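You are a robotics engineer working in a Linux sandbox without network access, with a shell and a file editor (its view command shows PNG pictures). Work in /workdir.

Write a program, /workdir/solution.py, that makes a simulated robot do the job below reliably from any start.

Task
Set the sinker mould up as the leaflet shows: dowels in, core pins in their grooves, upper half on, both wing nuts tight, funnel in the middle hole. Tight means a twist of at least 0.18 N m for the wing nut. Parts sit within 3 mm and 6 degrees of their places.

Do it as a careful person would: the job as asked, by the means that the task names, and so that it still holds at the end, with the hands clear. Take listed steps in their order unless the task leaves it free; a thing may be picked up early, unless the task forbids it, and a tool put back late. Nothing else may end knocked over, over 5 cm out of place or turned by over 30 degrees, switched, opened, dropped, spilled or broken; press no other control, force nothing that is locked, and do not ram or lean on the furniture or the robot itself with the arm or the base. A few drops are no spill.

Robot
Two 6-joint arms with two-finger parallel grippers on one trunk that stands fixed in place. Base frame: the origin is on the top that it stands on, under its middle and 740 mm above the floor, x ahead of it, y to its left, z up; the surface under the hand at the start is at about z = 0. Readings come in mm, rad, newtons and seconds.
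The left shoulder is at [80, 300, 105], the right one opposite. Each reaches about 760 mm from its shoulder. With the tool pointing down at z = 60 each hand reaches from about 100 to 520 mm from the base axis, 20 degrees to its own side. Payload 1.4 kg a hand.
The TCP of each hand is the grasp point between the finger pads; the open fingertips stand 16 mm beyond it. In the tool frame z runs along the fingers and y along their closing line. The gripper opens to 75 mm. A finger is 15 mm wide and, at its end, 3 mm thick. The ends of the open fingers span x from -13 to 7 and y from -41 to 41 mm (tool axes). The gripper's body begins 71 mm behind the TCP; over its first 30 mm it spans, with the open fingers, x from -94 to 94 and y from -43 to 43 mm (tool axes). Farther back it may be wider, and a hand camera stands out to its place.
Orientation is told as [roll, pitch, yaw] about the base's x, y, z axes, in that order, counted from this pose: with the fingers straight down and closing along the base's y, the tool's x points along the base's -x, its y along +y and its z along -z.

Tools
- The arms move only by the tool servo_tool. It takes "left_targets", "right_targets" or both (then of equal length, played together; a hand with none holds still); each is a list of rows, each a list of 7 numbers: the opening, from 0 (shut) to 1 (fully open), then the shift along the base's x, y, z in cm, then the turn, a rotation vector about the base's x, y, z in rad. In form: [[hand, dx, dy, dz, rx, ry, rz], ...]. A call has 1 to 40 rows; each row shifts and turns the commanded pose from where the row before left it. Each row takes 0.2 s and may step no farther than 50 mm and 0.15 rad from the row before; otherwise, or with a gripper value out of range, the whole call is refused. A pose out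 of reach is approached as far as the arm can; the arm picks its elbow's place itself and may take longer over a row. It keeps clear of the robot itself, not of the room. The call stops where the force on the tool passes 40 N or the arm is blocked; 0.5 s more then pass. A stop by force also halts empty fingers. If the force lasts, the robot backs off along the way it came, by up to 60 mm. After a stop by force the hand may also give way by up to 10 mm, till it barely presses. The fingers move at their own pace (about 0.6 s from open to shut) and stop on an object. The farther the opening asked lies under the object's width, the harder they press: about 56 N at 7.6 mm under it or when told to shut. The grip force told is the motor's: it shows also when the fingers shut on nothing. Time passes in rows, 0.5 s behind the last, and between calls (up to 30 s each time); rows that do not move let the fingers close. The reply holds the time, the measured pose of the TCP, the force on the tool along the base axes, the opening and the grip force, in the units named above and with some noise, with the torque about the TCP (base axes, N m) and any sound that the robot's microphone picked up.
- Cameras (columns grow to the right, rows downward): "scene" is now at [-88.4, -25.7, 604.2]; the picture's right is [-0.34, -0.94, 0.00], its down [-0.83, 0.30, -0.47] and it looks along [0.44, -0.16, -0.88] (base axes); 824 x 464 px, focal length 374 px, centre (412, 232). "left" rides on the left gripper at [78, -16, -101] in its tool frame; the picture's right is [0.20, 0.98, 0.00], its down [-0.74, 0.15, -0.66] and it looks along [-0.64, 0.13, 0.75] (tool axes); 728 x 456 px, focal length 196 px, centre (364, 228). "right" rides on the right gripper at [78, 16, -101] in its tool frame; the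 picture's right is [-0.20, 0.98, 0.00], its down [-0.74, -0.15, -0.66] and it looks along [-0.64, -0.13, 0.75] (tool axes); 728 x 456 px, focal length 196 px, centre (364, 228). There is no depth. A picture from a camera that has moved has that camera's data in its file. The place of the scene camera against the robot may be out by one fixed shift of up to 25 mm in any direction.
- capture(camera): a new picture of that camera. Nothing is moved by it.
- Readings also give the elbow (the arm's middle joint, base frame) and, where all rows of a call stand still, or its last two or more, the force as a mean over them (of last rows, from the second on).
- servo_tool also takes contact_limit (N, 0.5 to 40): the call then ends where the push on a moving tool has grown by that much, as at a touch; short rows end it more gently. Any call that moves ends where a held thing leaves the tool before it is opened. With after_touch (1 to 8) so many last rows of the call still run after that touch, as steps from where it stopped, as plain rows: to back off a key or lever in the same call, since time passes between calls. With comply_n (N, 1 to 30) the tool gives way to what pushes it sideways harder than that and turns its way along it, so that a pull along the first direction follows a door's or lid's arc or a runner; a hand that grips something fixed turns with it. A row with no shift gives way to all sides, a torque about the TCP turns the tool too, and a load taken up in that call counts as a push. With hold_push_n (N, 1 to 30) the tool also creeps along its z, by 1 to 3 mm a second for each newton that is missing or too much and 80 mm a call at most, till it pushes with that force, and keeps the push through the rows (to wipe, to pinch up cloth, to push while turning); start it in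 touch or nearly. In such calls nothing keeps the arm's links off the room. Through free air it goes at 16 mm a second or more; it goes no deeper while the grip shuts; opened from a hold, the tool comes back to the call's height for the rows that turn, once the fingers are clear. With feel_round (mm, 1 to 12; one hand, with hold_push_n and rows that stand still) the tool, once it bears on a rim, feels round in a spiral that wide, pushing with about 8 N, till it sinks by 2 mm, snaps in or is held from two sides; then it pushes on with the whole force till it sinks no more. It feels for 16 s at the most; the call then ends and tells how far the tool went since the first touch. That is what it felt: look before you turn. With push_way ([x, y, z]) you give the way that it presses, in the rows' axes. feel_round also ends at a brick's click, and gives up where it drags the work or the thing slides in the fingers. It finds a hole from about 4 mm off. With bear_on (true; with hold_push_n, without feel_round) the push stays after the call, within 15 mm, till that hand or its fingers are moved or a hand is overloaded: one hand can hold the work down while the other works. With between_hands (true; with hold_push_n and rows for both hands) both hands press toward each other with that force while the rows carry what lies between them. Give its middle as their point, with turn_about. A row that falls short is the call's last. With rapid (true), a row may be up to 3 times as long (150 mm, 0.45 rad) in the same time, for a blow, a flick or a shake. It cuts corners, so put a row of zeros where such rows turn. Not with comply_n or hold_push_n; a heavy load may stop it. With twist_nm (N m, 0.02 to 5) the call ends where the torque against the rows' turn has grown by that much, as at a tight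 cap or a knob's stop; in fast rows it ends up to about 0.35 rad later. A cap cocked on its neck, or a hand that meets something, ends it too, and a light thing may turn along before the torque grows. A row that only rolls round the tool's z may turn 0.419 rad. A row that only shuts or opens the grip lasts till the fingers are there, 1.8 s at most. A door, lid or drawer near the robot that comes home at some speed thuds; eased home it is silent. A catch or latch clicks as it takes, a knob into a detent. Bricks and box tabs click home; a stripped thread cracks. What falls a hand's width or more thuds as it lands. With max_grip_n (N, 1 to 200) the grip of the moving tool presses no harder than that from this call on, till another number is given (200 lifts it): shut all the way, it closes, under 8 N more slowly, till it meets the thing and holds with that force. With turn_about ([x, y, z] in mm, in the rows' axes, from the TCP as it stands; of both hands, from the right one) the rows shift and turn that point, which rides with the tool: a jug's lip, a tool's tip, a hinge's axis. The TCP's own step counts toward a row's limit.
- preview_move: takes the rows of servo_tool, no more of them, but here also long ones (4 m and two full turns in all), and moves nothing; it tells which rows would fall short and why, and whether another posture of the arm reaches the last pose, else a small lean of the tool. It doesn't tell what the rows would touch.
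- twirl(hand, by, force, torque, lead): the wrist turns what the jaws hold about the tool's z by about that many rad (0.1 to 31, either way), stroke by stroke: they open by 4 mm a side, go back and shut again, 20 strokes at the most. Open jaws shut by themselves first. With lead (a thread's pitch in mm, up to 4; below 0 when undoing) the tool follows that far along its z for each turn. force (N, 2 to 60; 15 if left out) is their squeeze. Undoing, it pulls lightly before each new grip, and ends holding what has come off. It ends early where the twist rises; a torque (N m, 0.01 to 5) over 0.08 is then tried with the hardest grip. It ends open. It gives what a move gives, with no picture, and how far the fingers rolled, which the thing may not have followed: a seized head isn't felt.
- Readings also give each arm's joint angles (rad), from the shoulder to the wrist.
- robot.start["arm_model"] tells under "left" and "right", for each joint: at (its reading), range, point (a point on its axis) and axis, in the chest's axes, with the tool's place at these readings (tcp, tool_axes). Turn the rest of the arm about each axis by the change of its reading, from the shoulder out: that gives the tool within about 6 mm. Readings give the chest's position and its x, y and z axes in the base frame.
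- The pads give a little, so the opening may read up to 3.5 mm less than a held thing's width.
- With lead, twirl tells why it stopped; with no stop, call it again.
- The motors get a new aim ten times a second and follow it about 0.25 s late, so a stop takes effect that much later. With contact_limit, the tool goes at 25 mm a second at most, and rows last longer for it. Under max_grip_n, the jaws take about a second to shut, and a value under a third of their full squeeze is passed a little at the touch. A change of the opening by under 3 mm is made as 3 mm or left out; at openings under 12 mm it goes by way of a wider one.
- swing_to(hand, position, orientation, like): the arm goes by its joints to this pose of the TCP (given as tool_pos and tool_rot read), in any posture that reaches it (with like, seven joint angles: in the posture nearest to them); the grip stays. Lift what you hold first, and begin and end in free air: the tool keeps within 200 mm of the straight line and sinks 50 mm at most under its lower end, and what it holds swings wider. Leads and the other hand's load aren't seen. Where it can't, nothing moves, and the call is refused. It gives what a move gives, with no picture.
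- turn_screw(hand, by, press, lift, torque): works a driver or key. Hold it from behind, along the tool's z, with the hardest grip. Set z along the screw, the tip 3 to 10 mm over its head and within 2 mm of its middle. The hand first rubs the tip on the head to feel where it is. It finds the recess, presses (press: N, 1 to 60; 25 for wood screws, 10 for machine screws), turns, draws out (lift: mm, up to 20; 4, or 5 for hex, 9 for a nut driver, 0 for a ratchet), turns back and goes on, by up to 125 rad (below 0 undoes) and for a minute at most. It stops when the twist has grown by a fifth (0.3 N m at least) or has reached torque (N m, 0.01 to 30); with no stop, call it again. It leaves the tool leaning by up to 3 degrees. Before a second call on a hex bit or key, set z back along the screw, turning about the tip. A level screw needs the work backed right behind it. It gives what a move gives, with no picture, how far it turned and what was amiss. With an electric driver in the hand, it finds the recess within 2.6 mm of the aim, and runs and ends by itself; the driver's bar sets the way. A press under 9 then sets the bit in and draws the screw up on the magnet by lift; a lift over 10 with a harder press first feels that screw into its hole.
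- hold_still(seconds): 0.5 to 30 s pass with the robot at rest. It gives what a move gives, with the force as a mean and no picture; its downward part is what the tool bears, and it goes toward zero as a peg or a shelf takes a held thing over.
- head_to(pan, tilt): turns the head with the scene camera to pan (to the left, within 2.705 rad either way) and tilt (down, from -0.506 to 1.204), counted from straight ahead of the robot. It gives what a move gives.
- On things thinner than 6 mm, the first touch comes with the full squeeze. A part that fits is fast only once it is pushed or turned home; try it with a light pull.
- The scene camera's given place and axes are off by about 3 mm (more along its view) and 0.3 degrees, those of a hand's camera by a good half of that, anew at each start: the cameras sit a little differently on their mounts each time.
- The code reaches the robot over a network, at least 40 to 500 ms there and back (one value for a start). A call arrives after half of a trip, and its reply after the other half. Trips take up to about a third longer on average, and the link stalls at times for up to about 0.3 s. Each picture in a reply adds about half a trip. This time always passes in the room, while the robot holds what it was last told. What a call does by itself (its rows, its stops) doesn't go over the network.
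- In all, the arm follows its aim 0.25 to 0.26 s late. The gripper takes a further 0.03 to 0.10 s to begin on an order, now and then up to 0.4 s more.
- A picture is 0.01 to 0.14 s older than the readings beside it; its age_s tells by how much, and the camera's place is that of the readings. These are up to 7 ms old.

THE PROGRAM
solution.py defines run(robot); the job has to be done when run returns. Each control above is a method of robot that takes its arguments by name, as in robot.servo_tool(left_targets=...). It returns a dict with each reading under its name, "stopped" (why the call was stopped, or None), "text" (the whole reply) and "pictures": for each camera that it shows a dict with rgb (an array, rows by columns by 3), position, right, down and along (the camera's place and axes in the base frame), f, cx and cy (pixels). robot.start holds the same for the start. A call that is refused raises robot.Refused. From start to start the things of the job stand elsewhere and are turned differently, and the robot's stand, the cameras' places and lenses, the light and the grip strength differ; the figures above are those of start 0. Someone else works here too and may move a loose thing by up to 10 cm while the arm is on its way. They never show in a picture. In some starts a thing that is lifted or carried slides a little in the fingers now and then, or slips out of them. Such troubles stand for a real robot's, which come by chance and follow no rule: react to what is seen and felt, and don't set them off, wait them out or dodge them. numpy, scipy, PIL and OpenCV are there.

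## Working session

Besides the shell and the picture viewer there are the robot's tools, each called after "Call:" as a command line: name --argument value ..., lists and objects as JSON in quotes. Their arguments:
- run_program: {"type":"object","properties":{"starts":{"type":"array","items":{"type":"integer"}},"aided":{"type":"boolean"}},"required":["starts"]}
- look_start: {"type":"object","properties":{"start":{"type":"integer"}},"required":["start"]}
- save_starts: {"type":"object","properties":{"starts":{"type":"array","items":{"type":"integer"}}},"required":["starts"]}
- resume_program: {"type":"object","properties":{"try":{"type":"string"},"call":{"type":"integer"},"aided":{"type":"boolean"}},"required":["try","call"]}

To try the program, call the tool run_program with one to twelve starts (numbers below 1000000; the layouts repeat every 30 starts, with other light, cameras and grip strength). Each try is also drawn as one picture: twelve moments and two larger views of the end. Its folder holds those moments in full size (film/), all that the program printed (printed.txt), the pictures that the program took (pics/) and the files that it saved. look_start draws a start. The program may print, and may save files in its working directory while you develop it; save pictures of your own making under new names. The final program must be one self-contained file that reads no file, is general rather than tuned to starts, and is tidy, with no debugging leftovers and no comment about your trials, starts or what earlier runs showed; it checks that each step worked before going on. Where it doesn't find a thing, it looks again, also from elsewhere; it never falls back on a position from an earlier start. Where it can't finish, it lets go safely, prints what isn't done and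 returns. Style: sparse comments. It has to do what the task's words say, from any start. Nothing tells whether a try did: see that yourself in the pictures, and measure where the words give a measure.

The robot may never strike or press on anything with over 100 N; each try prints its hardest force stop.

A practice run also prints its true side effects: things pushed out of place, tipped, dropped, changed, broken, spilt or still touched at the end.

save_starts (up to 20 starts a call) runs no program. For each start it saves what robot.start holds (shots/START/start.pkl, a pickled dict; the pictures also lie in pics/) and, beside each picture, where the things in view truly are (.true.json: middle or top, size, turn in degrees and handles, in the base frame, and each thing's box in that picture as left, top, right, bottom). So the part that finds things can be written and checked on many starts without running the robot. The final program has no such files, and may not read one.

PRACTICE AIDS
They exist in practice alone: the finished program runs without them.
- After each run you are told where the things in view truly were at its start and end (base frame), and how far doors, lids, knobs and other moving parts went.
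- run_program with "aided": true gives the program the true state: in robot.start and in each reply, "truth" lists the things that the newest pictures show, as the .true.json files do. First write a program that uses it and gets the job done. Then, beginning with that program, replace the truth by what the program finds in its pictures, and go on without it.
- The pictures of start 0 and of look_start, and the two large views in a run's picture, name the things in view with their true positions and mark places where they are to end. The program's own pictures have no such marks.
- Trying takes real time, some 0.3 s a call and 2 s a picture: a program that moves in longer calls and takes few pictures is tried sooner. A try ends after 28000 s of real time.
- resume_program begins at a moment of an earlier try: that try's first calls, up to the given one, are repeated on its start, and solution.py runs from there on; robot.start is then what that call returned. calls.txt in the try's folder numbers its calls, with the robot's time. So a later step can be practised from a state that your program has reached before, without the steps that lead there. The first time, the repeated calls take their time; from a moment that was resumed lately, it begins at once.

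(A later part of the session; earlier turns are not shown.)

```bash
cd /workdir && ls && cat mk.sh && cat final.py && wc -l src/*
```

```text
G.pkl
G2.pkl
__pycache__
ba0.py
ba1.py
ba2.py
dev_common.py
dev_exp1.py
dev_exp10.py
dev_exp11.py
dev_exp12.py
dev_exp13.py
dev_exp2.py
dev_exp3.py
dev_exp4.py
dev_exp5.py
dev_exp6.py
dev_exp7.py
dev_exp8.py
dev_exp9.py
dev_sab.py
dev_sab2.py
ed.py
em.py
f.sh
final.py
final_v1.py
final_v2.py
fing.py
lib.py
mk.sh
mont.py
o.png
o0.txt
o1.txt
pics
reg.pkl
runs
sh.sh
shots
solution.py
src
src_ctx5
src_ctx6
src_ctx7
src_ctx8
src_ctx9
src_old
src_v2
start0
t_169.py
t_173.py
t_18.py
t_45.py
t_a.py
t_a1.py
t_a2.py
t_a3.py
t_a4.py
t_a5.py
t_b.py
t_c.py
t_c2.py
t_ch.py
t_cov.py
t_d.py
t_d2.py
t_e.py
t_esc.py
t_f.py
t_fr.py
t_fr2.py
t_ft.py
t_ft2.py
t_g.py
t_gs.py
t_h.py
t_h2.py
t_kin.py
t_nf.py
t_ns.py
t_p.py
t_pin.py
t_pl.py
t_pv.py
t_rb.py
t_reg.py
t_s2.py
t_s3.py
t_sc.py
t_scene.py
t_sh.py
t_sl.py
t_sp.py
t_st.py
t_up.py
t_v.py
t_x.py
#!/bin/bash
cd /workdir; cat src/[a-y]_*.py "$@" > solution.py; python3 -m py_compile solution.py
import glob,re,sys
src=''.join(open(f).read() for f in sorted(glob.glob('/workdir/src/[a-y]_*.py')))
drop=re.compile(r'^\s*(note\(|state\(|say\(|mark\(self\)|if readings: say\(|view\.fit = |view\.jump = |before = hand\.T$)')
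out='\n'.join(l for l in src.split('\n') if not drop.match(l))
for a,b in [("self.T, self.tool, self.maps, self.whole = T, None, {}, self","self.T, self.maps, self.whole = T, {}, self"),
            ("        self.tool, self.gap = tool, gap\n",""),
            ("view.T, view.tool = self.T @ self.mount, self.T","view.T = self.T @ self.mount")]:
    assert out.count(a)==1,a
    out=out.replace(a,b)
open(sys.argv[1] if len(sys.argv)>1 else '/workdir/solution.py','w').write(out)
compile(out,'solution.py','exec')
   162 src/a_kin.py
   218 src/b_view.py
    54 src/c_board.py
   161 src/d_parts.py
   257 src/e_find.py
   234 src/f_hand.py
   241 src/g_bench.py
   263 src/h_plan.py
   166 src/i_eyes.py
   315 src/j_skill.py
   160 src/k_job.py
  2231 total
```

```bash
cd /workdir && diff -ru src_v2 src | head -500
```

```text
diff -ru src_v2/a_kin.py src/a_kin.py
--- src_v2/a_kin.py	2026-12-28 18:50:35.584658480 +0000
+++ src/a_kin.py	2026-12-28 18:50:35.603392543 +0000
@@ -1,5 +1,6 @@
 """Sets up the sinker mould: dowels, core pins, upper half, wing nuts, funnel."""
 import copy
+import itertools
 
 import cv2
 import numpy as np
diff -ru src_v2/f_hand.py src/f_hand.py
--- src_v2/f_hand.py	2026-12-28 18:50:35.584824120 +0000
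+++ src/f_hand.py	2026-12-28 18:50:35.604569844 +0000
@@ -2,6 +2,19 @@
 
 # ---------------------------------------------------------------- the arms
 
+def as_rows(steps, opening):
+    return [[float(x) for x in (opening, *(e[:3] / 10), *e[3:])] for e in steps]
+
+
+def to_column(hands, T):
+    """The level way from a pose to the nearer arm's column."""
+    return min(((hand.foot() - T[:3, 3]) * (1, 1, 0) for hand in hands), key=norm)
+
+
+def cramped(hands, T):
+    return norm(to_column(hands, T)) < 200
+
+
 class Hand:
     """One arm. Poses are true poses in the board's frame; the hand camera keeps the readings honest."""
 
@@ -146,8 +159,17 @@
 
     # ---- moving
 
+    def clears(self, path, opening):
+        """Whether the arm keeps clear of the robot itself on its way through these joint readings."""
+        poses = self.chain.fk(np.vstack([self.q] + [np.linspace(a, b, 7)[1:] for a, b in zip([self.q] + path, path)]))
+        rows = as_rows(gap_to(poses[:-1], poses[1:]), opening)
+        try:
+            return 'fall short' not in self.robot.preview_move(**{self.side + '_targets': rows})['text']
+        except self.robot.Refused:
+            return False
+
     def send(self, steps, **options):
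-        rows = [[float(x) for x in (self.opening, *(e[:3] / 10), *e[3:])] for e in steps]
+        rows = as_rows(steps, self.opening)
         for k in range(0, len(rows), 40):
             try:
                 self.take(self.robot.servo_tool(**{self.side + '_targets': rows[k:k + 40]}, **options))
diff -ru src_v2/g_bench.py src/g_bench.py
--- src_v2/g_bench.py	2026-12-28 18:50:35.584923020 +0000
+++ src/g_bench.py	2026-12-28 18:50:35.605348035 +0000
@@ -2,7 +2,7 @@
 
 # ---------------------------------------------------------------- the bench: what stands where, and moving about it
 
-CLEARANCE, RAISED = 14, (-0.07, 1.73, 1.18, 1.57)
+CLEARANCE, BARE_COLUMN, RAISED = 14, 42, (-0.07, 1.73, 1.18, 1.57)
 
 
 class Bench:
@@ -101,7 +101,7 @@
                 edges += upper_edges().moved(part.T if part.done else UPPER_REST)
         return edges, boxes, grid(np.arange(-135, 136, 10), np.arange(-250, 251, 10), [BOARD_TOP])
 
-    def solids(self, without=()):
+    def solids(self, without=(), column=70):
         """Everything known as convex pieces: its points, its colour and, if it can hide a part, its box."""
         solids = [(corners(solid), *(('grey', None) if sort == 'stud' else (sort, solid)))
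                   for solid, sort in fixtures()]
@@ -114,12 +114,12 @@
                     solids.append((apply(part.T, piece), colour, bounds))
         for hand in self.hands:
             foot = hand.foot() * (1, 1, 0)
-            solids += [(foot + lathe((70, 0), (70, 178)), 'dark', None),
+            solids += [(foot + lathe((column, 0), (column, 178)), 'dark', None),
                        (foot + grid((-41, 41), (-109, 109), (0, 2)), 'dark', None)]
         return solids + [(apply(self.base, lathe((r, 0), (r, z))), 'dark', None) for r, z in ((65, 60), (45, 400))]
 
-    def relief(self, without=()):
-        return Relief([points for points, _, _ in self.solids(without)], self.leaflet)
+    def relief(self, without=(), column=70):
+        return Relief([points for points, _, _ in self.solids(without, column)], self.leaflet)
 
     def backdrop(self, without=()):
         sheet = [(0.73 * z + x, y, z) for x in (-3, 60) for y in (-215, 215) for z in (0, 255)]
@@ -154,20 +154,25 @@
                     return over
             return q - (0, height / 350, 0, 0, 0, 0)
 
-        if free([goal]):
-            return [goal]
-        for top in (60, 90, 115, 140, 170, 210):
-            path = [raised(q, T, top - T[2, 3]) for q, T in zip((start, goal), ends) if T[2, 3] < top] + [goal]
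-            if free(path):
-                return path
-        chance = np.random.default_rng(0)
-        for k in range(400):
-            top, aside = chance.uniform(40, 200), chance.normal(0, 25 * (k % 2), (2, 3)) * (1, 1, 0)
-            a, b = (raised(q, T, max(top - T[2, 3], 0)) for q, T in zip((start, goal), shifted(ends, aside)))
-            between = a + (b - a) * chance.uniform(0, 1, 6) + chance.normal((0, -0.3, 0, 0, 0, 0), 0.25)
-            if hand.chain.margin(between) > 0.05 and free([a, between, b, goal]):
-                return [a, between, b, goal]
-        return None
+        def paths():
+            yield [goal]
+            for top in (60, 90, 115, 140, 170, 210):
+                yield [raised(q, T, top - T[2, 3]) for q, T in zip((start, goal), ends) if T[2, 3] < top] + [goal]
+            chance = np.random.default_rng(0)
+            for k in range(400):
+                top, aside = chance.uniform(40, 200), chance.normal(0, 25 * (k % 2), (2, 3)) * (1, 1, 0)
+                beside = shifted(backed(ends, 50 * (k % 3 == 0)), aside)
+                a, b = (raised(q, T, max(top - T[2, 3], 0)) for q, T in zip((start, goal), beside))
+                between = a + (b - a) * chance.uniform(0, 1, 6) + chance.normal((0, -0.3, 0, 0, 0, 0), 0.25)
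+                if hand.chain.margin(between) > 0.05:
+                    yield [a, between, b, goal]
+
+        found = filter(free, paths())
+        first = next(found, None)
+        if first and any(cramped(self.hands, T) for T in ends):
+            tries = itertools.chain([first], itertools.islice(found, 15))
+            return next((path for path in tries if hand.clears(path, hand.opening)), first)
+        return first
 
     def travel(self, hand, T, without=(), load=()):
         """Take the hand to T through free air, after putting the other one out of the way."""
diff -ru src_v2/h_plan.py src/h_plan.py
--- src_v2/h_plan.py	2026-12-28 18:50:35.584977230 +0000
+++ src/h_plan.py	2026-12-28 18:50:35.605467915 +0000
@@ -130,20 +130,34 @@
     return [(put, cost) for (put, _), cost in zip(nodes, onward) if np.isfinite(cost)]
 
 
+def allowed(hands, move, T):
+    """Whether the robot lets the hand come to a pose next to a column, and a little nearer."""
+    hand, nearer = move.hand, shifted(T, 3 * unit(to_column(hands, T)))
+    path = [hand.solve(S) for S in (backed(T), T, nearer, shifted(T, move.lift * Z))]
+    return hand.clears([np.r_[path[0][0], RAISED, path[0][5]]] + path, min((move.width + 10) / 75, 1))
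+
+
 def cheapest(hands, relief, start, ends, shunned):
     """The cheapest move to one of the (station, further cost) pairs, or None. shunned lists tool poses that failed."""
-    kind, best = start.kind, None
+    kind, moves, barred = start.kind, [], []
     for hand in hands:
         taking, starts = station_costs(hand, start, relief)
         for T in shunned:
             taking += 2.5 * (norm((starts @ kind.grips - T)[:, :3, :3].reshape(-1, 9)) < 0.4)
+        least, best = np.full(len(taking), np.inf), {}
         for station, further in ends if np.isfinite(taking).any() else ():
             putting, poses = station_costs(hand, station, relief, np.isfinite(taking))
             costs = taking + putting + kind.costs + FARE + further + norm((poses - starts)[:, :3, 3]) / 300
-            g = costs.argmin()
-            if costs[g] < (best.cost if best else np.inf):
-                best = Move(costs[g], hand, g, starts[g], poses[g], station, start.lift)
-    return best
+            best.update({g: (poses[g], station) for g in np.flatnonzero(costs < least)})
+            least = np.minimum(least, costs)
+        moves += [Move(least[g], hand, g, starts[g], *end, start.lift) for g, end in best.items()]
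+    for move in sorted(moves, key=lambda move: move.cost):
+        T = move.start @ move.grip
+        if not any(hand is move.hand and norm((S - T)[:3, :3].ravel()) < 0.1 for hand, S in barred):
+            if not cramped(hands, move.start) or allowed(hands, move, T):
+                return move
+            barred.append((move.hand, T))
+    return None
 
 
 def plan(hands, relief, T, goal, shunned):
diff -ru src_v2/j_skill.py src/j_skill.py
--- src_v2/j_skill.py	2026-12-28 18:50:35.585008240 +0000
+++ src/j_skill.py	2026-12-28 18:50:35.605846905 +0000
@@ -45,7 +45,7 @@
 
     def play(self, T, most=9):
         """The widest opening of the fingers that has room at this pose."""
-        relief = self.bench.relief([self.part])
+        relief = self.bench.relief([self.part], BARE_COLUMN)
         for play in range(most, 3, -1):
             gap = min(self.move.width + 2 * play, 75)
             if relief.headroom(np.array([T, backed(T, 15)]), hand_cloud(gap), [4]).min() > 0.8:
@@ -55,7 +55,7 @@
     def close_in(self):
         """Bring the open fingers round the part and check by eye that it lies between them. Gives its pose."""
         bench, hand, part, move = self.bench, self.hand, self.part, self.move
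-        relief = bench.relief([part])
+        relief = bench.relief([part], BARE_COLUMN)
         grip = inv(levelled(self.kind, part.T, relief)) @ move.start @ move.grip
         low = self.kind in (NUT, DOWEL) and abs(part.T[2, 2]) < 0.7
         hand.opening = self.play(move.start @ move.grip, 5 if low else 9) / 75
diff -ru src_v2/k_job.py src/k_job.py
--- src_v2/k_job.py	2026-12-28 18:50:35.585025250 +0000
+++ src/k_job.py	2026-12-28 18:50:35.605611255 +0000
@@ -41,7 +41,16 @@
             return cheapest(hands, relief, Station(PIN, levelled(PIN, part.T, relief), 0), [(goal, 0)], shunned)
         if part.kind is PIN and self.filled[CLOSING]:
             raise Trouble('a core pin has left its groove in the closed mould')
-        return plan(hands, relief, part.T, goal, shunned)
+        if not cramped(hands, part.T):
+            return plan(hands, relief, part.T, goal, shunned)
+        for hand in hands:
+            if not hand.parked:
+                self.bench.park(hand)
+        move = plan(hands, relief, part.T, goal, shunned)
+        if move and move.cost < 20:
+            return move
+        closer = plan(hands, self.bench.relief([part], BARE_COLUMN), part.T, goal, shunned)
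+        return closer if closer and (move is None or closer.cost + 2 < move.cost) else move
 
     def next_part(self, kind, seat, shunned):
         """A loose part of the kind, freshly looked at, and the first move for it; no move if it is at the seat."""
```

```bash
cd /workdir && ./mk.sh dev_common.py && cat dev_common.py | head -120 && cat f.sh
```

```text
import pickle, time, builtins
OUT = []
PROFILE = False
cv2.setNumThreads(1)
CAP = 1700
def say(*a):
    OUT.append(' '.join(str(x) for x in a))
def print(*a):
    import sys, traceback
    if sys.exc_info()[1] is not None and not isinstance(sys.exc_info()[1], Trouble): builtins.print(traceback.format_exc()[-700:])
    say(*a); builtins.print('#%d' % SPY.n, *a)
np.set_printoptions(precision=2, suppress=True, linewidth=170)
DEG = vec(1, 1, 1, 57.3, 57.3, 57.3)
LOG = []
NAMES = {'funnel': 'pouring funnel', 'wing nut': 'wing nut', 'dowel': 'steel dowel', 'core pin': 'core pin', 'upper half': 'upper mould half'}
class Spy:
    def __init__(self, robot):
        self.r, self.start, self.Refused, self.truth, self.n = robot, robot.start, robot.Refused, robot.start.get('truth', []), 0
        b = [t for t in self.truth if t['name'] == 'casting board']
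        self.b = vec(*b[0]['centre'][:2], 0) if b else np.zeros(3)
    def __getattr__(self, name):
        def call(**kw):
            self.n += 1
            if self.n > CAP: raise RuntimeError('cap')
            r = getattr(self.r, name)(**kw)
            if name == 'preview_move':
                self.n += 0
                if 'fall short' in r['text']: say('   #%d' % self.n, 'PREVIEW', r['text'][:4], r['text'].split('short: ')[1][:75])
            elif name == 'capture': self.truth = r.get('truth', [])
            else:
                for l in r['text'].split('\n'):
                    if 'out of reach' in l: say('   #%d' % self.n, 'REACH', l[:10], l[-90:])
                if r.get('stopped') or 'sound' in r['text'].lower() or 'heard' in r['text'].lower(): say('   #%d' % self.n, name, 'STOP', r.get('stopped'), [l for l in r['text'].split('\n') if 'sound' in l.lower() or 'heard' in l.lower()])
            return r
        return call
    def true(self, kind, p):
        c = [t for t in self.truth if t['name'] == NAMES[kind.name]]
        if not c: return None
        t = min(c, key=lambda t: norm(vec(*t['centre']) - self.b - p))
        return vec(*t['centre']) - self.b, t['tilt'], t['yaw']
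SPY = None
def spy(robot):
    global SPY
    SPY = Spy(robot)
    return SPY
def flush():
    with open('log.pkl', 'ab') as f:
        while LOG: pickle.dump(LOG.pop(0), f)
def keep(view, tag='', **kw):
    flush()
    ok, jpg = cv2.imencode('.png', view.picture['rgb'])
    LOG.append(dict(pic=dict(view.picture, rgb=None), png=jpg, T=view.T, tool=view.tool, gap=getattr(view, 'gap', 0), tag=tag, n=SPY.n,
                    truth=[dict(t, centre=vec(*t['centre']) - SPY.b) for t in SPY.truth],
                    gains=view.rgb.sum((0, 1)) / view.picture['rgb'].sum((0, 1)), hidden=np.packbits(view.hidden > 0), **kw))
_look, _over = Bench.look, Bench.overview
def look(self, hand, *a, **k):
    v = _look(self, hand, *a, **k); keep(v, hand.side, parts=[(p.kind.name, p.T) for p in self.parts], fit=v.fit, jump=v.jump)
    if norm(v.jump[:3]) > 3 and len(hand.sightings) > 4 or v.doubt > 1.9: say('#%d' % SPY.n, 'JUMP', hand.side, (v.jump * DEG).round(1), v.fit, '%.1f' % v.doubt)
    return v
def over(self):
    v = _over(self); keep(v, 'scene', base=self.base, leaflet=self.leaflet); return v
Bench.look, Bench.overview = look, over
def tilt(T): return np.degrees(np.arccos(np.clip(T[2, 2], -1, 1)))
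def note(what, part, score=0, T=None, *more):
    if T is None: return say('#%d' % SPY.n, what, part.kind.name, 'none')
    t = SPY.true(part.kind, T[:3, 3])
    say('#%d' % SPY.n, what, part.kind.name, '%.2f' % score, T[:3, 3].round(1), 't%.0f' % tilt(T), '' if t is None else '| err %s t%s' % ((T[:3, 3] - t[0]).round(1), t[1]), *more)
def save():
    flush(); open('notes.txt', 'w').write('\n'.join(OUT) + '\n')
def state(tag, h, T=None):
    say('#%d' % SPY.n, tag, h.side[0], h.T[:3, 3].round(1) if T is None else (gap_to(T, h.T) * DEG).round(1), 'F', h.force.round(1), 'M', h.torque, 'gap', h.gap)
def show(T):
    return '%d,%d,%d y%d p%d r%d' % (*T[:3, 3], np.degrees(np.arctan2(-T[0, 1], T[1, 1])), np.degrees(np.arcsin(-T[2, 0])), np.degrees(np.arcsin(T[2, 1])))
def mark(c):
    LOG[-1].update(held=c.held, kind=c.kind.name, carry=id(c), width=c.move.width)
_run = run
def run(robot):
    robot = spy(robot)
    import cProfile, pstats, resource
    pr = cProfile.Profile(time.process_time) if PROFILE else None
    try:
        pr.runcall(_run, robot) if pr else _run(robot)
    except Exception:
        import traceback; t = traceback.format_exc(); print('cap' if t.endswith('cap\n') else t[-600:])
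    finally:
        say('RSS', resource.getrusage(0).ru_maxrss // 1000, 'CPU', int(time.process_time()))
        if pr: pr.dump_stats('prof.out')
        save()
f () 
{ 
    awk -v a=$2 -v b=$3 '{ if (match($0,/#[0-9]+/)) n=substr($0,RSTART+1,RLENGTH-1)+0; if (n>=a && n<=b) print }' runs/$1/notes.txt | grep -v "JUMP\|twists" | sed 's/  */ /g; s/\[ /[/g; s/wing nut/nut/' | cut -c1-${4:-135}
}
```

Call:
run_program --starts '[348,378,361,363,377]' --aided true

```text
start 348: the program ran to its end; ended at 1544 s after 1151 calls; force stops 0; side effects: none; picture: runs/050_start348/film.png
truly, at the start (base frame, mm): core pin middle [217.0, 160.0, 28.0], turned -90.0 degrees; core pin middle [217.0, 110.0, 28.0], turned -90.0 degrees; core pin middle [332.0, 160.0, 28.0], turned -90.0 degrees; core pin middle [332.0, 110.0, 28.0], turned -90.0 degrees; steel dowel middle [127.0, -229.0, 14.0], turned 23.0 degrees; steel dowel middle [388.0, -312.0, 28.0], turned 65.0 degrees; upper mould half middle [355.0, -50.0, 30.0], turned -90.0 degrees; pouring funnel middle [433.0, -213.0, 33.0], turned -136.0 degrees; wing nut middle [244.0, -363.0, 8.0], turned 154.0 degrees; wing nut middle [121.0, -172.0, 8.0], turned -174.0 degrees; casting board middle [290.0, -50.0, 14.0], turned -90.0 degrees; mould leaflet middle [577.0, -53.0, 133.0], turned -90.0 degrees; sinker mould middle [216.0, -50.0, 49.0], turned -90.0 degrees
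truly, at the end (base frame, mm): core pin middle [209.0, -34.0, 52.0], turned -90.0 degrees; core pin middle [209.0, -100.0, 52.0], turned -90.0 degrees; core pin middle [208.0, -1.0, 52.0], turned -89.0 degrees; core pin middle [209.0, -67.0, 52.0], turned -89.0 degrees; steel dowel middle [214.0, 18.0, 54.0], turned 26.0 degrees; upper mould half middle [229.0, -51.0, 61.0], turned -90.0 degrees; pouring funnel middle [229.0, -50.0, 78.0], turned 112.0 degrees; wing nut middle [230.0, 35.0, 81.0], turned -74.0 degrees; wing nut middle [230.0, -135.0, 81.0], turned -151.0 degrees
#169 Setback: no free way for the right hand.
#844 Setback: the fingers closed to 0 mm on the wing nut.
#1151 The mould is set up.

start 378: the program ran to its end; ended at 1394 s after 844 calls; force stops 0; side effects: none; picture: runs/050_start378/film.png
truly, at the start (base frame, mm): core pin middle [217.0, 160.0, 28.0], turned -90.0 degrees; core pin middle [217.0, 110.0, 28.0], turned -90.0 degrees; core pin middle [332.0, 160.0, 28.0], turned -90.0 degrees; core pin middle [332.0, 110.0, 28.0], turned -90.0 degrees; steel dowel middle [127.0, -229.0, 14.0], turned 23.0 degrees; steel dowel middle [388.0, -312.0, 28.0], turned 65.0 degrees; upper mould half middle [355.0, -50.0, 30.0], turned -90.0 degrees; pouring funnel middle [433.0, -213.0, 33.0], turned -136.0 degrees; wing nut middle [244.0, -363.0, 8.0], turned 154.0 degrees; wing nut middle [121.0, -172.0, 8.0], turned -174.0 degrees; casting board middle [290.0, -50.0, 14.0], turned -90.0 degrees; mould leaflet middle [577.0, -53.0, 133.0], turned -90.0 degrees; sinker mould middle [216.0, -50.0, 49.0], turned -90.0 degrees
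truly, at the end (base frame, mm): core pin middle [209.0, -34.0, 52.0], turned -90.0 degrees; core pin middle [209.0, -100.0, 52.0], turned -90.0 degrees; core pin middle [209.0, -1.0, 52.0], turned -90.0 degrees; core pin middle [209.0, -67.0, 52.0], turned -91.0 degrees; steel dowel middle [246.0, -118.0, 54.0], turned 152.0 degrees; steel dowel middle [214.0, 18.0, 54.0], turned 56.0 degrees; upper mould half middle [230.0, -51.0, 61.0], turned -90.0 degrees; pouring funnel middle [229.0, -50.0, 78.0], turned 99.0 degrees; wing nut middle [230.0, 35.0, 81.0], turned -132.0 degrees; wing nut middle [230.0, -135.0, 81.0], turned -157.0 degrees
#844 The mould is set up.

start 361: the program ran to its end; ended at 1610 s after 1219 calls; force stops 0; side effects: none; picture: runs/050_start361/film.png
truly, at the start (base frame, mm): core pin middle [217.0, 210.0, 28.0], turned -90.0 degrees; core pin middle [217.0, 160.0, 28.0], turned -90.0 degrees; core pin middle [332.0, 210.0, 28.0], turned -90.0 degrees; core pin middle [332.0, 160.0, 28.0], turned -90.0 degrees; steel dowel middle [398.0, -280.0, 14.0], turned -172.0 degrees; steel dowel middle [295.0, -134.0, 28.0], turned -177.0 degrees; upper mould half middle [355.0, 0.0, 30.0], turned -90.0 degrees; pouring funnel middle [271.0, -214.0, 33.0], turned -64.0 degrees; wing nut middle [419.0, -249.0, 22.0], turned 171.0 degrees; wing nut middle [126.0, -195.0, 8.0], turned -57.0 degrees; mould leaflet middle [565.0, 9.0, 133.0], turned -92.0 degrees; casting board middle [290.0, 0.0, 14.0], turned -90.0 degrees; sinker mould middle [216.0, 0.0, 49.0], turned -90.0 degrees
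truly, at the end (base frame, mm): core pin middle [209.0, 16.0, 52.0], turned -90.0 degrees; core pin middle [208.0, -49.0, 52.0], turned -90.0 degrees; core pin middle [209.0, 49.0, 52.0], turned -89.0 degrees; core pin middle [209.0, -16.0, 52.0], turned -91.0 degrees; steel dowel middle [214.0, 68.0, 54.0], turned 179.0 degrees; upper mould half middle [229.0, -1.0, 61.0], turned -90.0 degrees; pouring funnel middle [230.0, 0.0, 78.0], turned -131.0 degrees; wing nut middle [230.0, 85.0, 81.0], turned 113.0 degrees; wing nut middle [230.0, -85.0, 81.0], turned -141.0 degrees
#85 Setback: the dowel is not where it was.
#367 Setback: the fingers closed to 0 mm on the wing nut.
#406 Setback: the wing nut was not where it had been.
#438 Setback: the hand does not get to the wing nut.
#632 Setback: the fingers closed to 0 mm on the wing nut.
#655 Setback: no free way for the left hand.
#678 Setback: no free way for the left hand.
#703 Setback: no free way for the left hand.
#1219 The mould is set up.

start 363: the program ran to its end; ended at 1434 s after 825 calls; force stops 0; side effects: none; picture: runs/050_start363/film.png
truly, at the start (base frame, mm): core pin middle [267.0, 260.0, 28.0], turned -90.0 degrees; core pin middle [267.0, 210.0, 28.0], turned -90.0 degrees; core pin middle [382.0, 260.0, 28.0], turned -90.0 degrees; core pin middle [382.0, 210.0, 28.0], turned -90.0 degrees; steel dowel middle [373.0, -245.0, 14.0], turned 123.0 degrees; steel dowel middle [461.0, -137.0, 28.0], turned 157.0 degrees; upper mould half middle [405.0, 50.0, 30.0], turned -90.0 degrees; pouring funnel middle [484.0, 14.0, 33.0], turned 164.0 degrees; wing nut middle [172.0, -104.0, 9.0], turned 4.0 degrees; wing nut middle [183.0, -218.0, 11.0], turned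 176.0 degrees; casting board middle [340.0, 50.0, 14.0], turned -90.0 degrees; sinker mould middle [266.0, 50.0, 49.0], turned -90.0 degrees; mould leaflet middle [632.0, 61.0, 133.0], turned -90.0 degrees
truly, at the end (base frame, mm): core pin middle [258.0, 67.0, 52.0], turned -90.0 degrees; core pin middle [258.0, 1.0, 52.0], turned -90.0 degrees; core pin middle [258.0, 100.0, 52.0], turned -90.0 degrees; core pin middle [258.0, 34.0, 52.0], turned -90.0 degrees; steel dowel middle [264.0, 119.0, 54.0], turned 130.0 degrees; steel dowel middle [295.0, -18.0, 54.0], turned -171.0 degrees; upper mould half middle [279.0, 51.0, 61.0], turned -90.0 degrees; pouring funnel middle [279.0, 51.0, 78.0], turned 18.0 degrees; wing nut middle [280.0, -35.0, 81.0], turned -148.0 degrees; wing nut middle [280.0, 135.0, 81.0], turned 120.0 degrees
#825 The mould is set up.

start 377: the program ran to its end; ended at 1342 s after 896 calls; force stops 0; side effects: none; picture: runs/050_start377/film.png
truly, at the start (base frame, mm): core pin middle [267.0, 260.0, 28.0], turned -90.0 degrees; core pin middle [267.0, 210.0, 28.0], turned -90.0 degrees; core pin middle [382.0, 260.0, 28.0], turned -90.0 degrees; core pin middle [382.0, 210.0, 28.0], turned -90.0 degrees; steel dowel middle [469.0, -22.0, 28.0], turned -25.0 degrees; steel dowel middle [171.0, -135.0, 14.0], turned 131.0 degrees; upper mould half middle [405.0, 50.0, 30.0], turned -90.0 degrees; pouring funnel middle [266.0, -249.0, 14.0], turned 5.0 degrees; wing nut middle [461.0, -84.0, 22.0], turned 104.0 degrees; wing nut middle [187.0, -229.0, 8.0], turned 33.0 degrees; casting board middle [340.0, 50.0, 14.0], turned -90.0 degrees; sinker mould middle [266.0, 50.0, 49.0], turned -90.0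 degrees; mould leaflet middle [614.0, 22.0, 133.0], turned -88.0 degrees
truly, at the end (base frame, mm): core pin middle [258.0, 66.0, 52.0], turned -90.0 degrees; core pin middle [258.0, 0.0, 52.0], turned -90.0 degrees; core pin middle [258.0, 100.0, 52.0], turned -90.0 degrees; core pin middle [258.0, 33.0, 52.0], turned -90.0 degrees; steel dowel middle [264.0, 118.0, 54.0], turned 0.0 degrees; steel dowel middle [296.0, -18.0, 54.0], turned -179.0 degrees; upper mould half middle [279.0, 50.0, 61.0], turned -90.0 degrees; pouring funnel middle [279.0, 50.0, 78.0], turned -126.0 degrees; wing nut middle [280.0, -35.0, 81.0], turned -144.0 degrees; wing nut middle [280.0, 135.0, 81.0], turned 115.0 degrees
#896 The mould is set up.
```

```bash
cd /workdir && for s in 348 378 361; do echo == $s; grep "^PLAN\|Setback\|SHORT\|REACH" runs/050_start$s/notes.txt | cut -c1-150; grep -c PREVIEW runs/050_start$s/notes.txt; tail -1 runs/050_start$s/notes.txt; done
```

```text
== 348
PLAN dowel 35.8 right 12.0 -167,-179,39 y0 p-30 r0 -> 122,-92,54 y132 p-30 r0 False
   #165 REACH right hand e arm can: row 1 (row 1: the arm would meet the robot's body; short by 5.0 mm and 0.0 rad)
   #167 REACH right hand e arm can: row 1 (row 1: the arm would meet the robot's body; short by 9.0 mm and 0.0 rad)
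   #168 REACH right hand e arm can: row 1 (row 1: the arm would meet the robot's body; short by 9.0 mm and 0.0 rad)
   #169 REACH right hand e arm can: row 1 (row 1: the arm would meet the robot's body; short by 9.0 mm and 0.0 rad)
Setback: no free way for the right hand.
   #170 REACH right hand e arm can: row 6 (row 6: the arm would meet the robot's body; short by 3.0 mm and 0.0 rad)
   #171 REACH right hand e arm can: row 1 (row 1: the arm would meet the robot's body; short by 9.0 mm and 0.0 rad)
   #172 REACH right hand e arm can: row 1 (row 1: the arm would meet the robot's body; short by 9.0 mm and 0.0 rad)
   #173 REACH right hand e arm can: row 1 (row 1: the arm would meet the robot's body; short by 8.0 mm and 0.0 rad)
   #174 REACH right hand e arm can: row 1 (row 1: the arm would meet the robot's body; short by 8.0 mm and 0.0 rad)
   #175 REACH right hand e arm can: row 1 (row 1: the arm would meet the robot's body; short by 9.0 mm and 0.0 rad)
   #176 REACH right hand e arm can: row 1 (row 1: the arm would meet the robot's body; short by 8.0 mm and 0.0 rad)
   #177 REACH right hand e arm can: row 1 (row 1: the arm would meet the robot's body; short by 9.0 mm and 0.0 rad)
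   #178 REACH right hand e arm can: row 1 (row 1: the arm would meet the robot's body; short by 9.0 mm and 0.0 rad)
   #179 REACH right hand e arm can: row 1 (row 1: the arm would meet the robot's body; short by 9.0 mm and 0.0 rad)
   #180 REACH right hand e arm can: row 1 (row 1: the arm would meet the robot's body; short by 8.0 mm and 0.0 rad)
   #181 REACH right hand e arm can: row 1 (row 1: the arm would meet the robot's body; short by 8.0 mm and 0.0 rad)
   #182 REACH right hand e arm can: row 1 (row 1: the arm would meet the robot's body; short by 9.0 mm and 0.0 rad)
   #183 REACH right hand e arm can: row 1 (row 1: the arm would meet the robot's body; short by 8.0 mm and 0.0 rad)
   #184 REACH right hand e arm can: row 1 (row 1: the arm would meet the robot's body; short by 9.0 mm and 0.0 rad)
   #185 REACH right hand e arm can: row 1 (row 1: the arm would meet the robot's body; short by 8.0 mm and 0.0 rad)
PLAN dowel 19.1 right 12 -156,-179,31 y-6 p-29 r0 -> 68,-242,45 y105 p-29 r0 False
PLAN dowel 5.0 right 12 70,-249,41 y37 p0 r0 -> -44,-68,70 y45 p0 r0 True
PLAN dowel 7.4 right 12 98,-263,46 y88 p7 r0 -> -76,67,75 y45 p7 r0 True
PLAN core pin 6.8 right 14 -93,158,39 y2 p-1 r9 -> -103,-49,63 y0 p0 r0 True
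PLAN core pin 6.8 left 14 20,160,38 y-2 p12 r0 -> -105,-16,62 y0 p10 r0 True
PLAN core pin 6.5 left 14 -93,210,39 y0 p2 r0 -> -103,16,63 y0 p0 r0 True
PLAN core pin 8.1 left 14 20,210,38 y0 p5 r0 -> -105,47,62 y0 p9 r10 True
PLAN upper half 5.1 right 56 65,0,45 y89 p0 r0 -> -60,0,75 y90 p0 r0 True
PLAN wing nut 23.0 left 14.0 -165,-122,25 y11 p15 r-11 -> 53,238,41 y6 p15 r-11 False
PLAN wing nut 12.3 left 39 50,247,31 y92 p-30 r0 -> -65,35,93 y-29 p39 r0 False
PLAN wing nut 4.8 right 39 -62,33,91 y-25 p0 r0 -> -60,-85,105 y30 p0 r0 True
PLAN wing nut 21.6 right 24.0 -134,-325,25 y-83 p-29 r-10 -> 42,-235,41 y127 p-29 r-10 False
Setback: the fingers closed to 0 mm on the wing nut.
PLAN wing nut 23.2 right 18.0 -132,-304,26 y23 p-30 r10 -> 11,30,41 y-25 p-30 r10 False
PLAN wing nut 14.9 left 39 9,50,31 y63 p-30 r0 -> -65,35,93 y-29 p39 r0 False
PLAN wing nut 5.2 left 39 -64,35,90 y-27 p1 r-4 -> -60,85,105 y45 p0 r0 True
PLAN funnel 5.0 right 37.5 143,-163,53 y72 p0 r0 -> -60,0,97 y-45 p0 r0 True
134
RSS 488 CPU 169
== 378
PLAN dowel 16.3 right 12 -156,-179,30 y-2 p-29 r0 -> 66,-244,44 y119 p-29 r0 False
PLAN dowel 5.0 right 12 70,-248,41 y43 p0 r0 -> -44,-68,70 y45 p0 r0 True
PLAN dowel 7.4 right 12 97,-263,46 y52 p7 r0 -> -76,67,75 y45 p7 r0 True
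PLAN core pin 6.8 right 14 -93,158,38 y1 p0 r9 -> -103,-49,63 y0 p0 r0 True
PLAN core pin 6.6 left 14 18,162,38 y-2 p10 r-9 -> -108,-16,62 y0 p10 r0 True
PLAN core pin 6.5 left 14 -93,209,39 y1 p2 r0 -> -103,16,63 y0 p0 r0 True
PLAN core pin 8.1 left 14 20,210,38 y2 p9 r0 -> -105,47,62 y0 p9 r10 True
PLAN upper half 5.1 right 56 65,0,44 y89 p0 r0 -> -60,0,75 y90 p0 r0 True
PLAN wing nut 21.9 left 14.0 -168,-123,29 y11 p14 r-11 -> 50,238,44 y6 p14 r-11 False
PLAN wing nut 12.3 left 39 51,243,31 y97 p-30 r0 -> -65,35,92 y-29 p39 r0 False
PLAN wing nut 4.8 right 39 -62,33,90 y-24 p0 r0 -> -60,-85,105 y30 p0 r0 True
PLAN wing nut 12.3 right 39 -42,-307,17 y63 p-22 r0 -> 46,-246,35 y60 p47 r0 False
PLAN wing nut 6.2 right 39 49,-246,35 y71 p0 r0 -> -60,85,105 y-44 p0 r0 True
PLAN funnel 5.0 right 37.5 143,-163,53 y79 p0 r0 -> -60,0,97 y-45 p0 r0 True
45
RSS 448 CPU 100
== 361
PLAN dowel 4.3 right 12 4,-133,41 y21 p0 r0 -> -44,-68,70 y45 p0 r0 True
PLAN dowel 7.1 right 12 108,-280,30 y-102 p0 r0 -> -76,68,73 y180 p0 r0 True
Setback: the dowel is not where it was.
PLAN dowel 7.6 right 12 107,-281,32 y53 p7 r0 -> -76,67,75 y45 p7 r0 True
PLAN core pin 6.4 left 14 -96,160,38 y0 p8 r0 -> -108,-49,62 y0 p10 r0 True
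PLAN core pin 6.8 left 14 19,160,38 y1 p10 r0 -> -105,-16,62 y0 p10 r0 True
PLAN core pin 7.5 right 14 -93,206,38 y0 p2 r19 -> -103,16,63 y0 p0 r0 True
PLAN core pin 7.0 left 14 18,210,38 y-1 p10 r0 -> -108,49,62 y0 p10 r0 True
PLAN upper half 5.6 right 56 65,-1,45 y90 p7 r0 -> -59,-1,74 y90 p7 r0 True
PLAN wing nut 22.9 left 16.0 -169,-189,26 y0 p0 r-12 -> 121,338,28 y57 p0 r-12 False
Setback: the fingers closed to 0 mm on the wing nut.
Setback: the wing nut was not where it had been.
   #409 REACH right hand e arm can: row 1 (row 1: the arm would meet the robot's body; short by 4.0 mm and 0.0 rad)
PLAN wing nut 21.2 left 18.0 -165,-200,26 y179 p0 r12 -> 41,240,41 y-111 p0 r12 False
   #436 REACH left hand  e arm can: row 1 (row 1: the arm would meet the robot's body; short by 6.0 mm and 0.0 rad)
   #437 REACH left hand  e arm can: row 1 (row 1: the arm would meet the robot's body; short by 8.0 mm and 0.0 rad)
Setback: the hand does not get to the wing nut.
   #459 REACH right hand  can: row 26 (row 26: the arm would meet the robot's body; short by 14.0 mm and 0.122 rad)
#459 SHORT right [-0.11 -0.   -0.03 -0.01  0.02  0.01]
   #476 REACH right hand rm can: row 1 (row 1: the arm would meet the robot's body; short by 23.0 mm and 0.122 rad)
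#476 SHORT right [-0.11 -0.   -0.03 -0.01  0.02  0.01]
   #493 REACH right hand rm can: row 1 (row 1: the arm would meet the robot's body; short by 23.0 mm and 0.122 rad)
#493 SHORT right [-0.11 -0.   -0.03 -0.01  0.02  0.01]
   #510 REACH right hand rm can: row 1 (row 1: the arm would meet the robot's body; short by 23.0 mm and 0.122 rad)
#510 SHORT right [-0.11 -0.   -0.03 -0.01  0.02  0.01]
#515 SHORT left [-0.27 -0.16  0.25 -0.08 -0.21 -0.26]
   #534 REACH right hand rm can: row 1 (row 1: the arm would meet the robot's body; short by 24.0 mm and 0.122 rad)
#534 SHORT right [-0.1  -0.   -0.03 -0.02  0.01 -0.01]
   #551 REACH right hand rm can: row 1 (row 1: the arm would meet the robot's body; short by 21.0 mm and 0.105 rad)
#551 SHORT right [-0.1  -0.   -0.03 -0.02  0.01 -0.  ]
   #568 REACH right hand rm can: row 1 (row 1: the arm would meet the robot's body; short by 22.0 mm and 0.122 rad)
#568 SHORT right [-0.1  -0.   -0.03 -0.02  0.01 -0.  ]
   #585 REACH right hand rm can: row 1 (row 1: the arm would meet the robot's body; short by 22.0 mm and 0.122 rad)
#585 SHORT right [-0.1  -0.   -0.03 -0.02  0.01 -0.  ]
PLAN wing nut 25.1 right 32.0 -159,-206,27 y18 p-15 r-11 -> 60,-234,42 y85 p-14 r-11 False
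Setback: the fingers closed to 0 mm on the wing nut.
#642 SHORT right [-0.06 -0.06  0.19 -0.15 -0.07 -0.06]
PLAN wing nut 22.1 left 26.0 -172,-213,27 y11 p15 r-11 -> 119,340,28 y99 p15 r-11 False
Setback: no free way for the left hand.
PLAN wing nut 24.5 left 20.0 -169,-215,27 y-18 p14 r-11 -> 121,343,28 y70 p14 r-11 False
Setback: no free way for the left hand.
PLAN wing nut 25.9 left 28.0 -171,-214,26 y-158 p29 r10 -> 120,341,28 y-70 p29 r10 False
Setback: no free way for the left hand.
PLAN wing nut 26.2 left 24.0 -178,-214,26 y0 p0 r-12 -> 119,334,27 y88 p0 r-12 False
PLAN wing nut 12.5 left 39 130,333,17 y-91 p-22 r0 -> -66,35,92 y-29 p47 r0 False
PLAN wing nut 4.7 right 39 -67,32,91 y-32 p0 r0 -> -60,-85,105 y-14 p0 r0 True
PLAN wing nut 14.9 right 39 128,-243,31 y82 p-14 r0 -> -63,25,91 y60 p55 r0 False
PLAN wing nut 6.3 left 39 -63,23,90 y51 p2 r-1 -> -60,85,105 y-134 p0 r0 True
PLAN funnel 4.8 right 37.5 -19,-214,53 y19 p0 r0 -> -60,0,97 y-45 p0 r0 True
226
RSS 461 CPU 185
```

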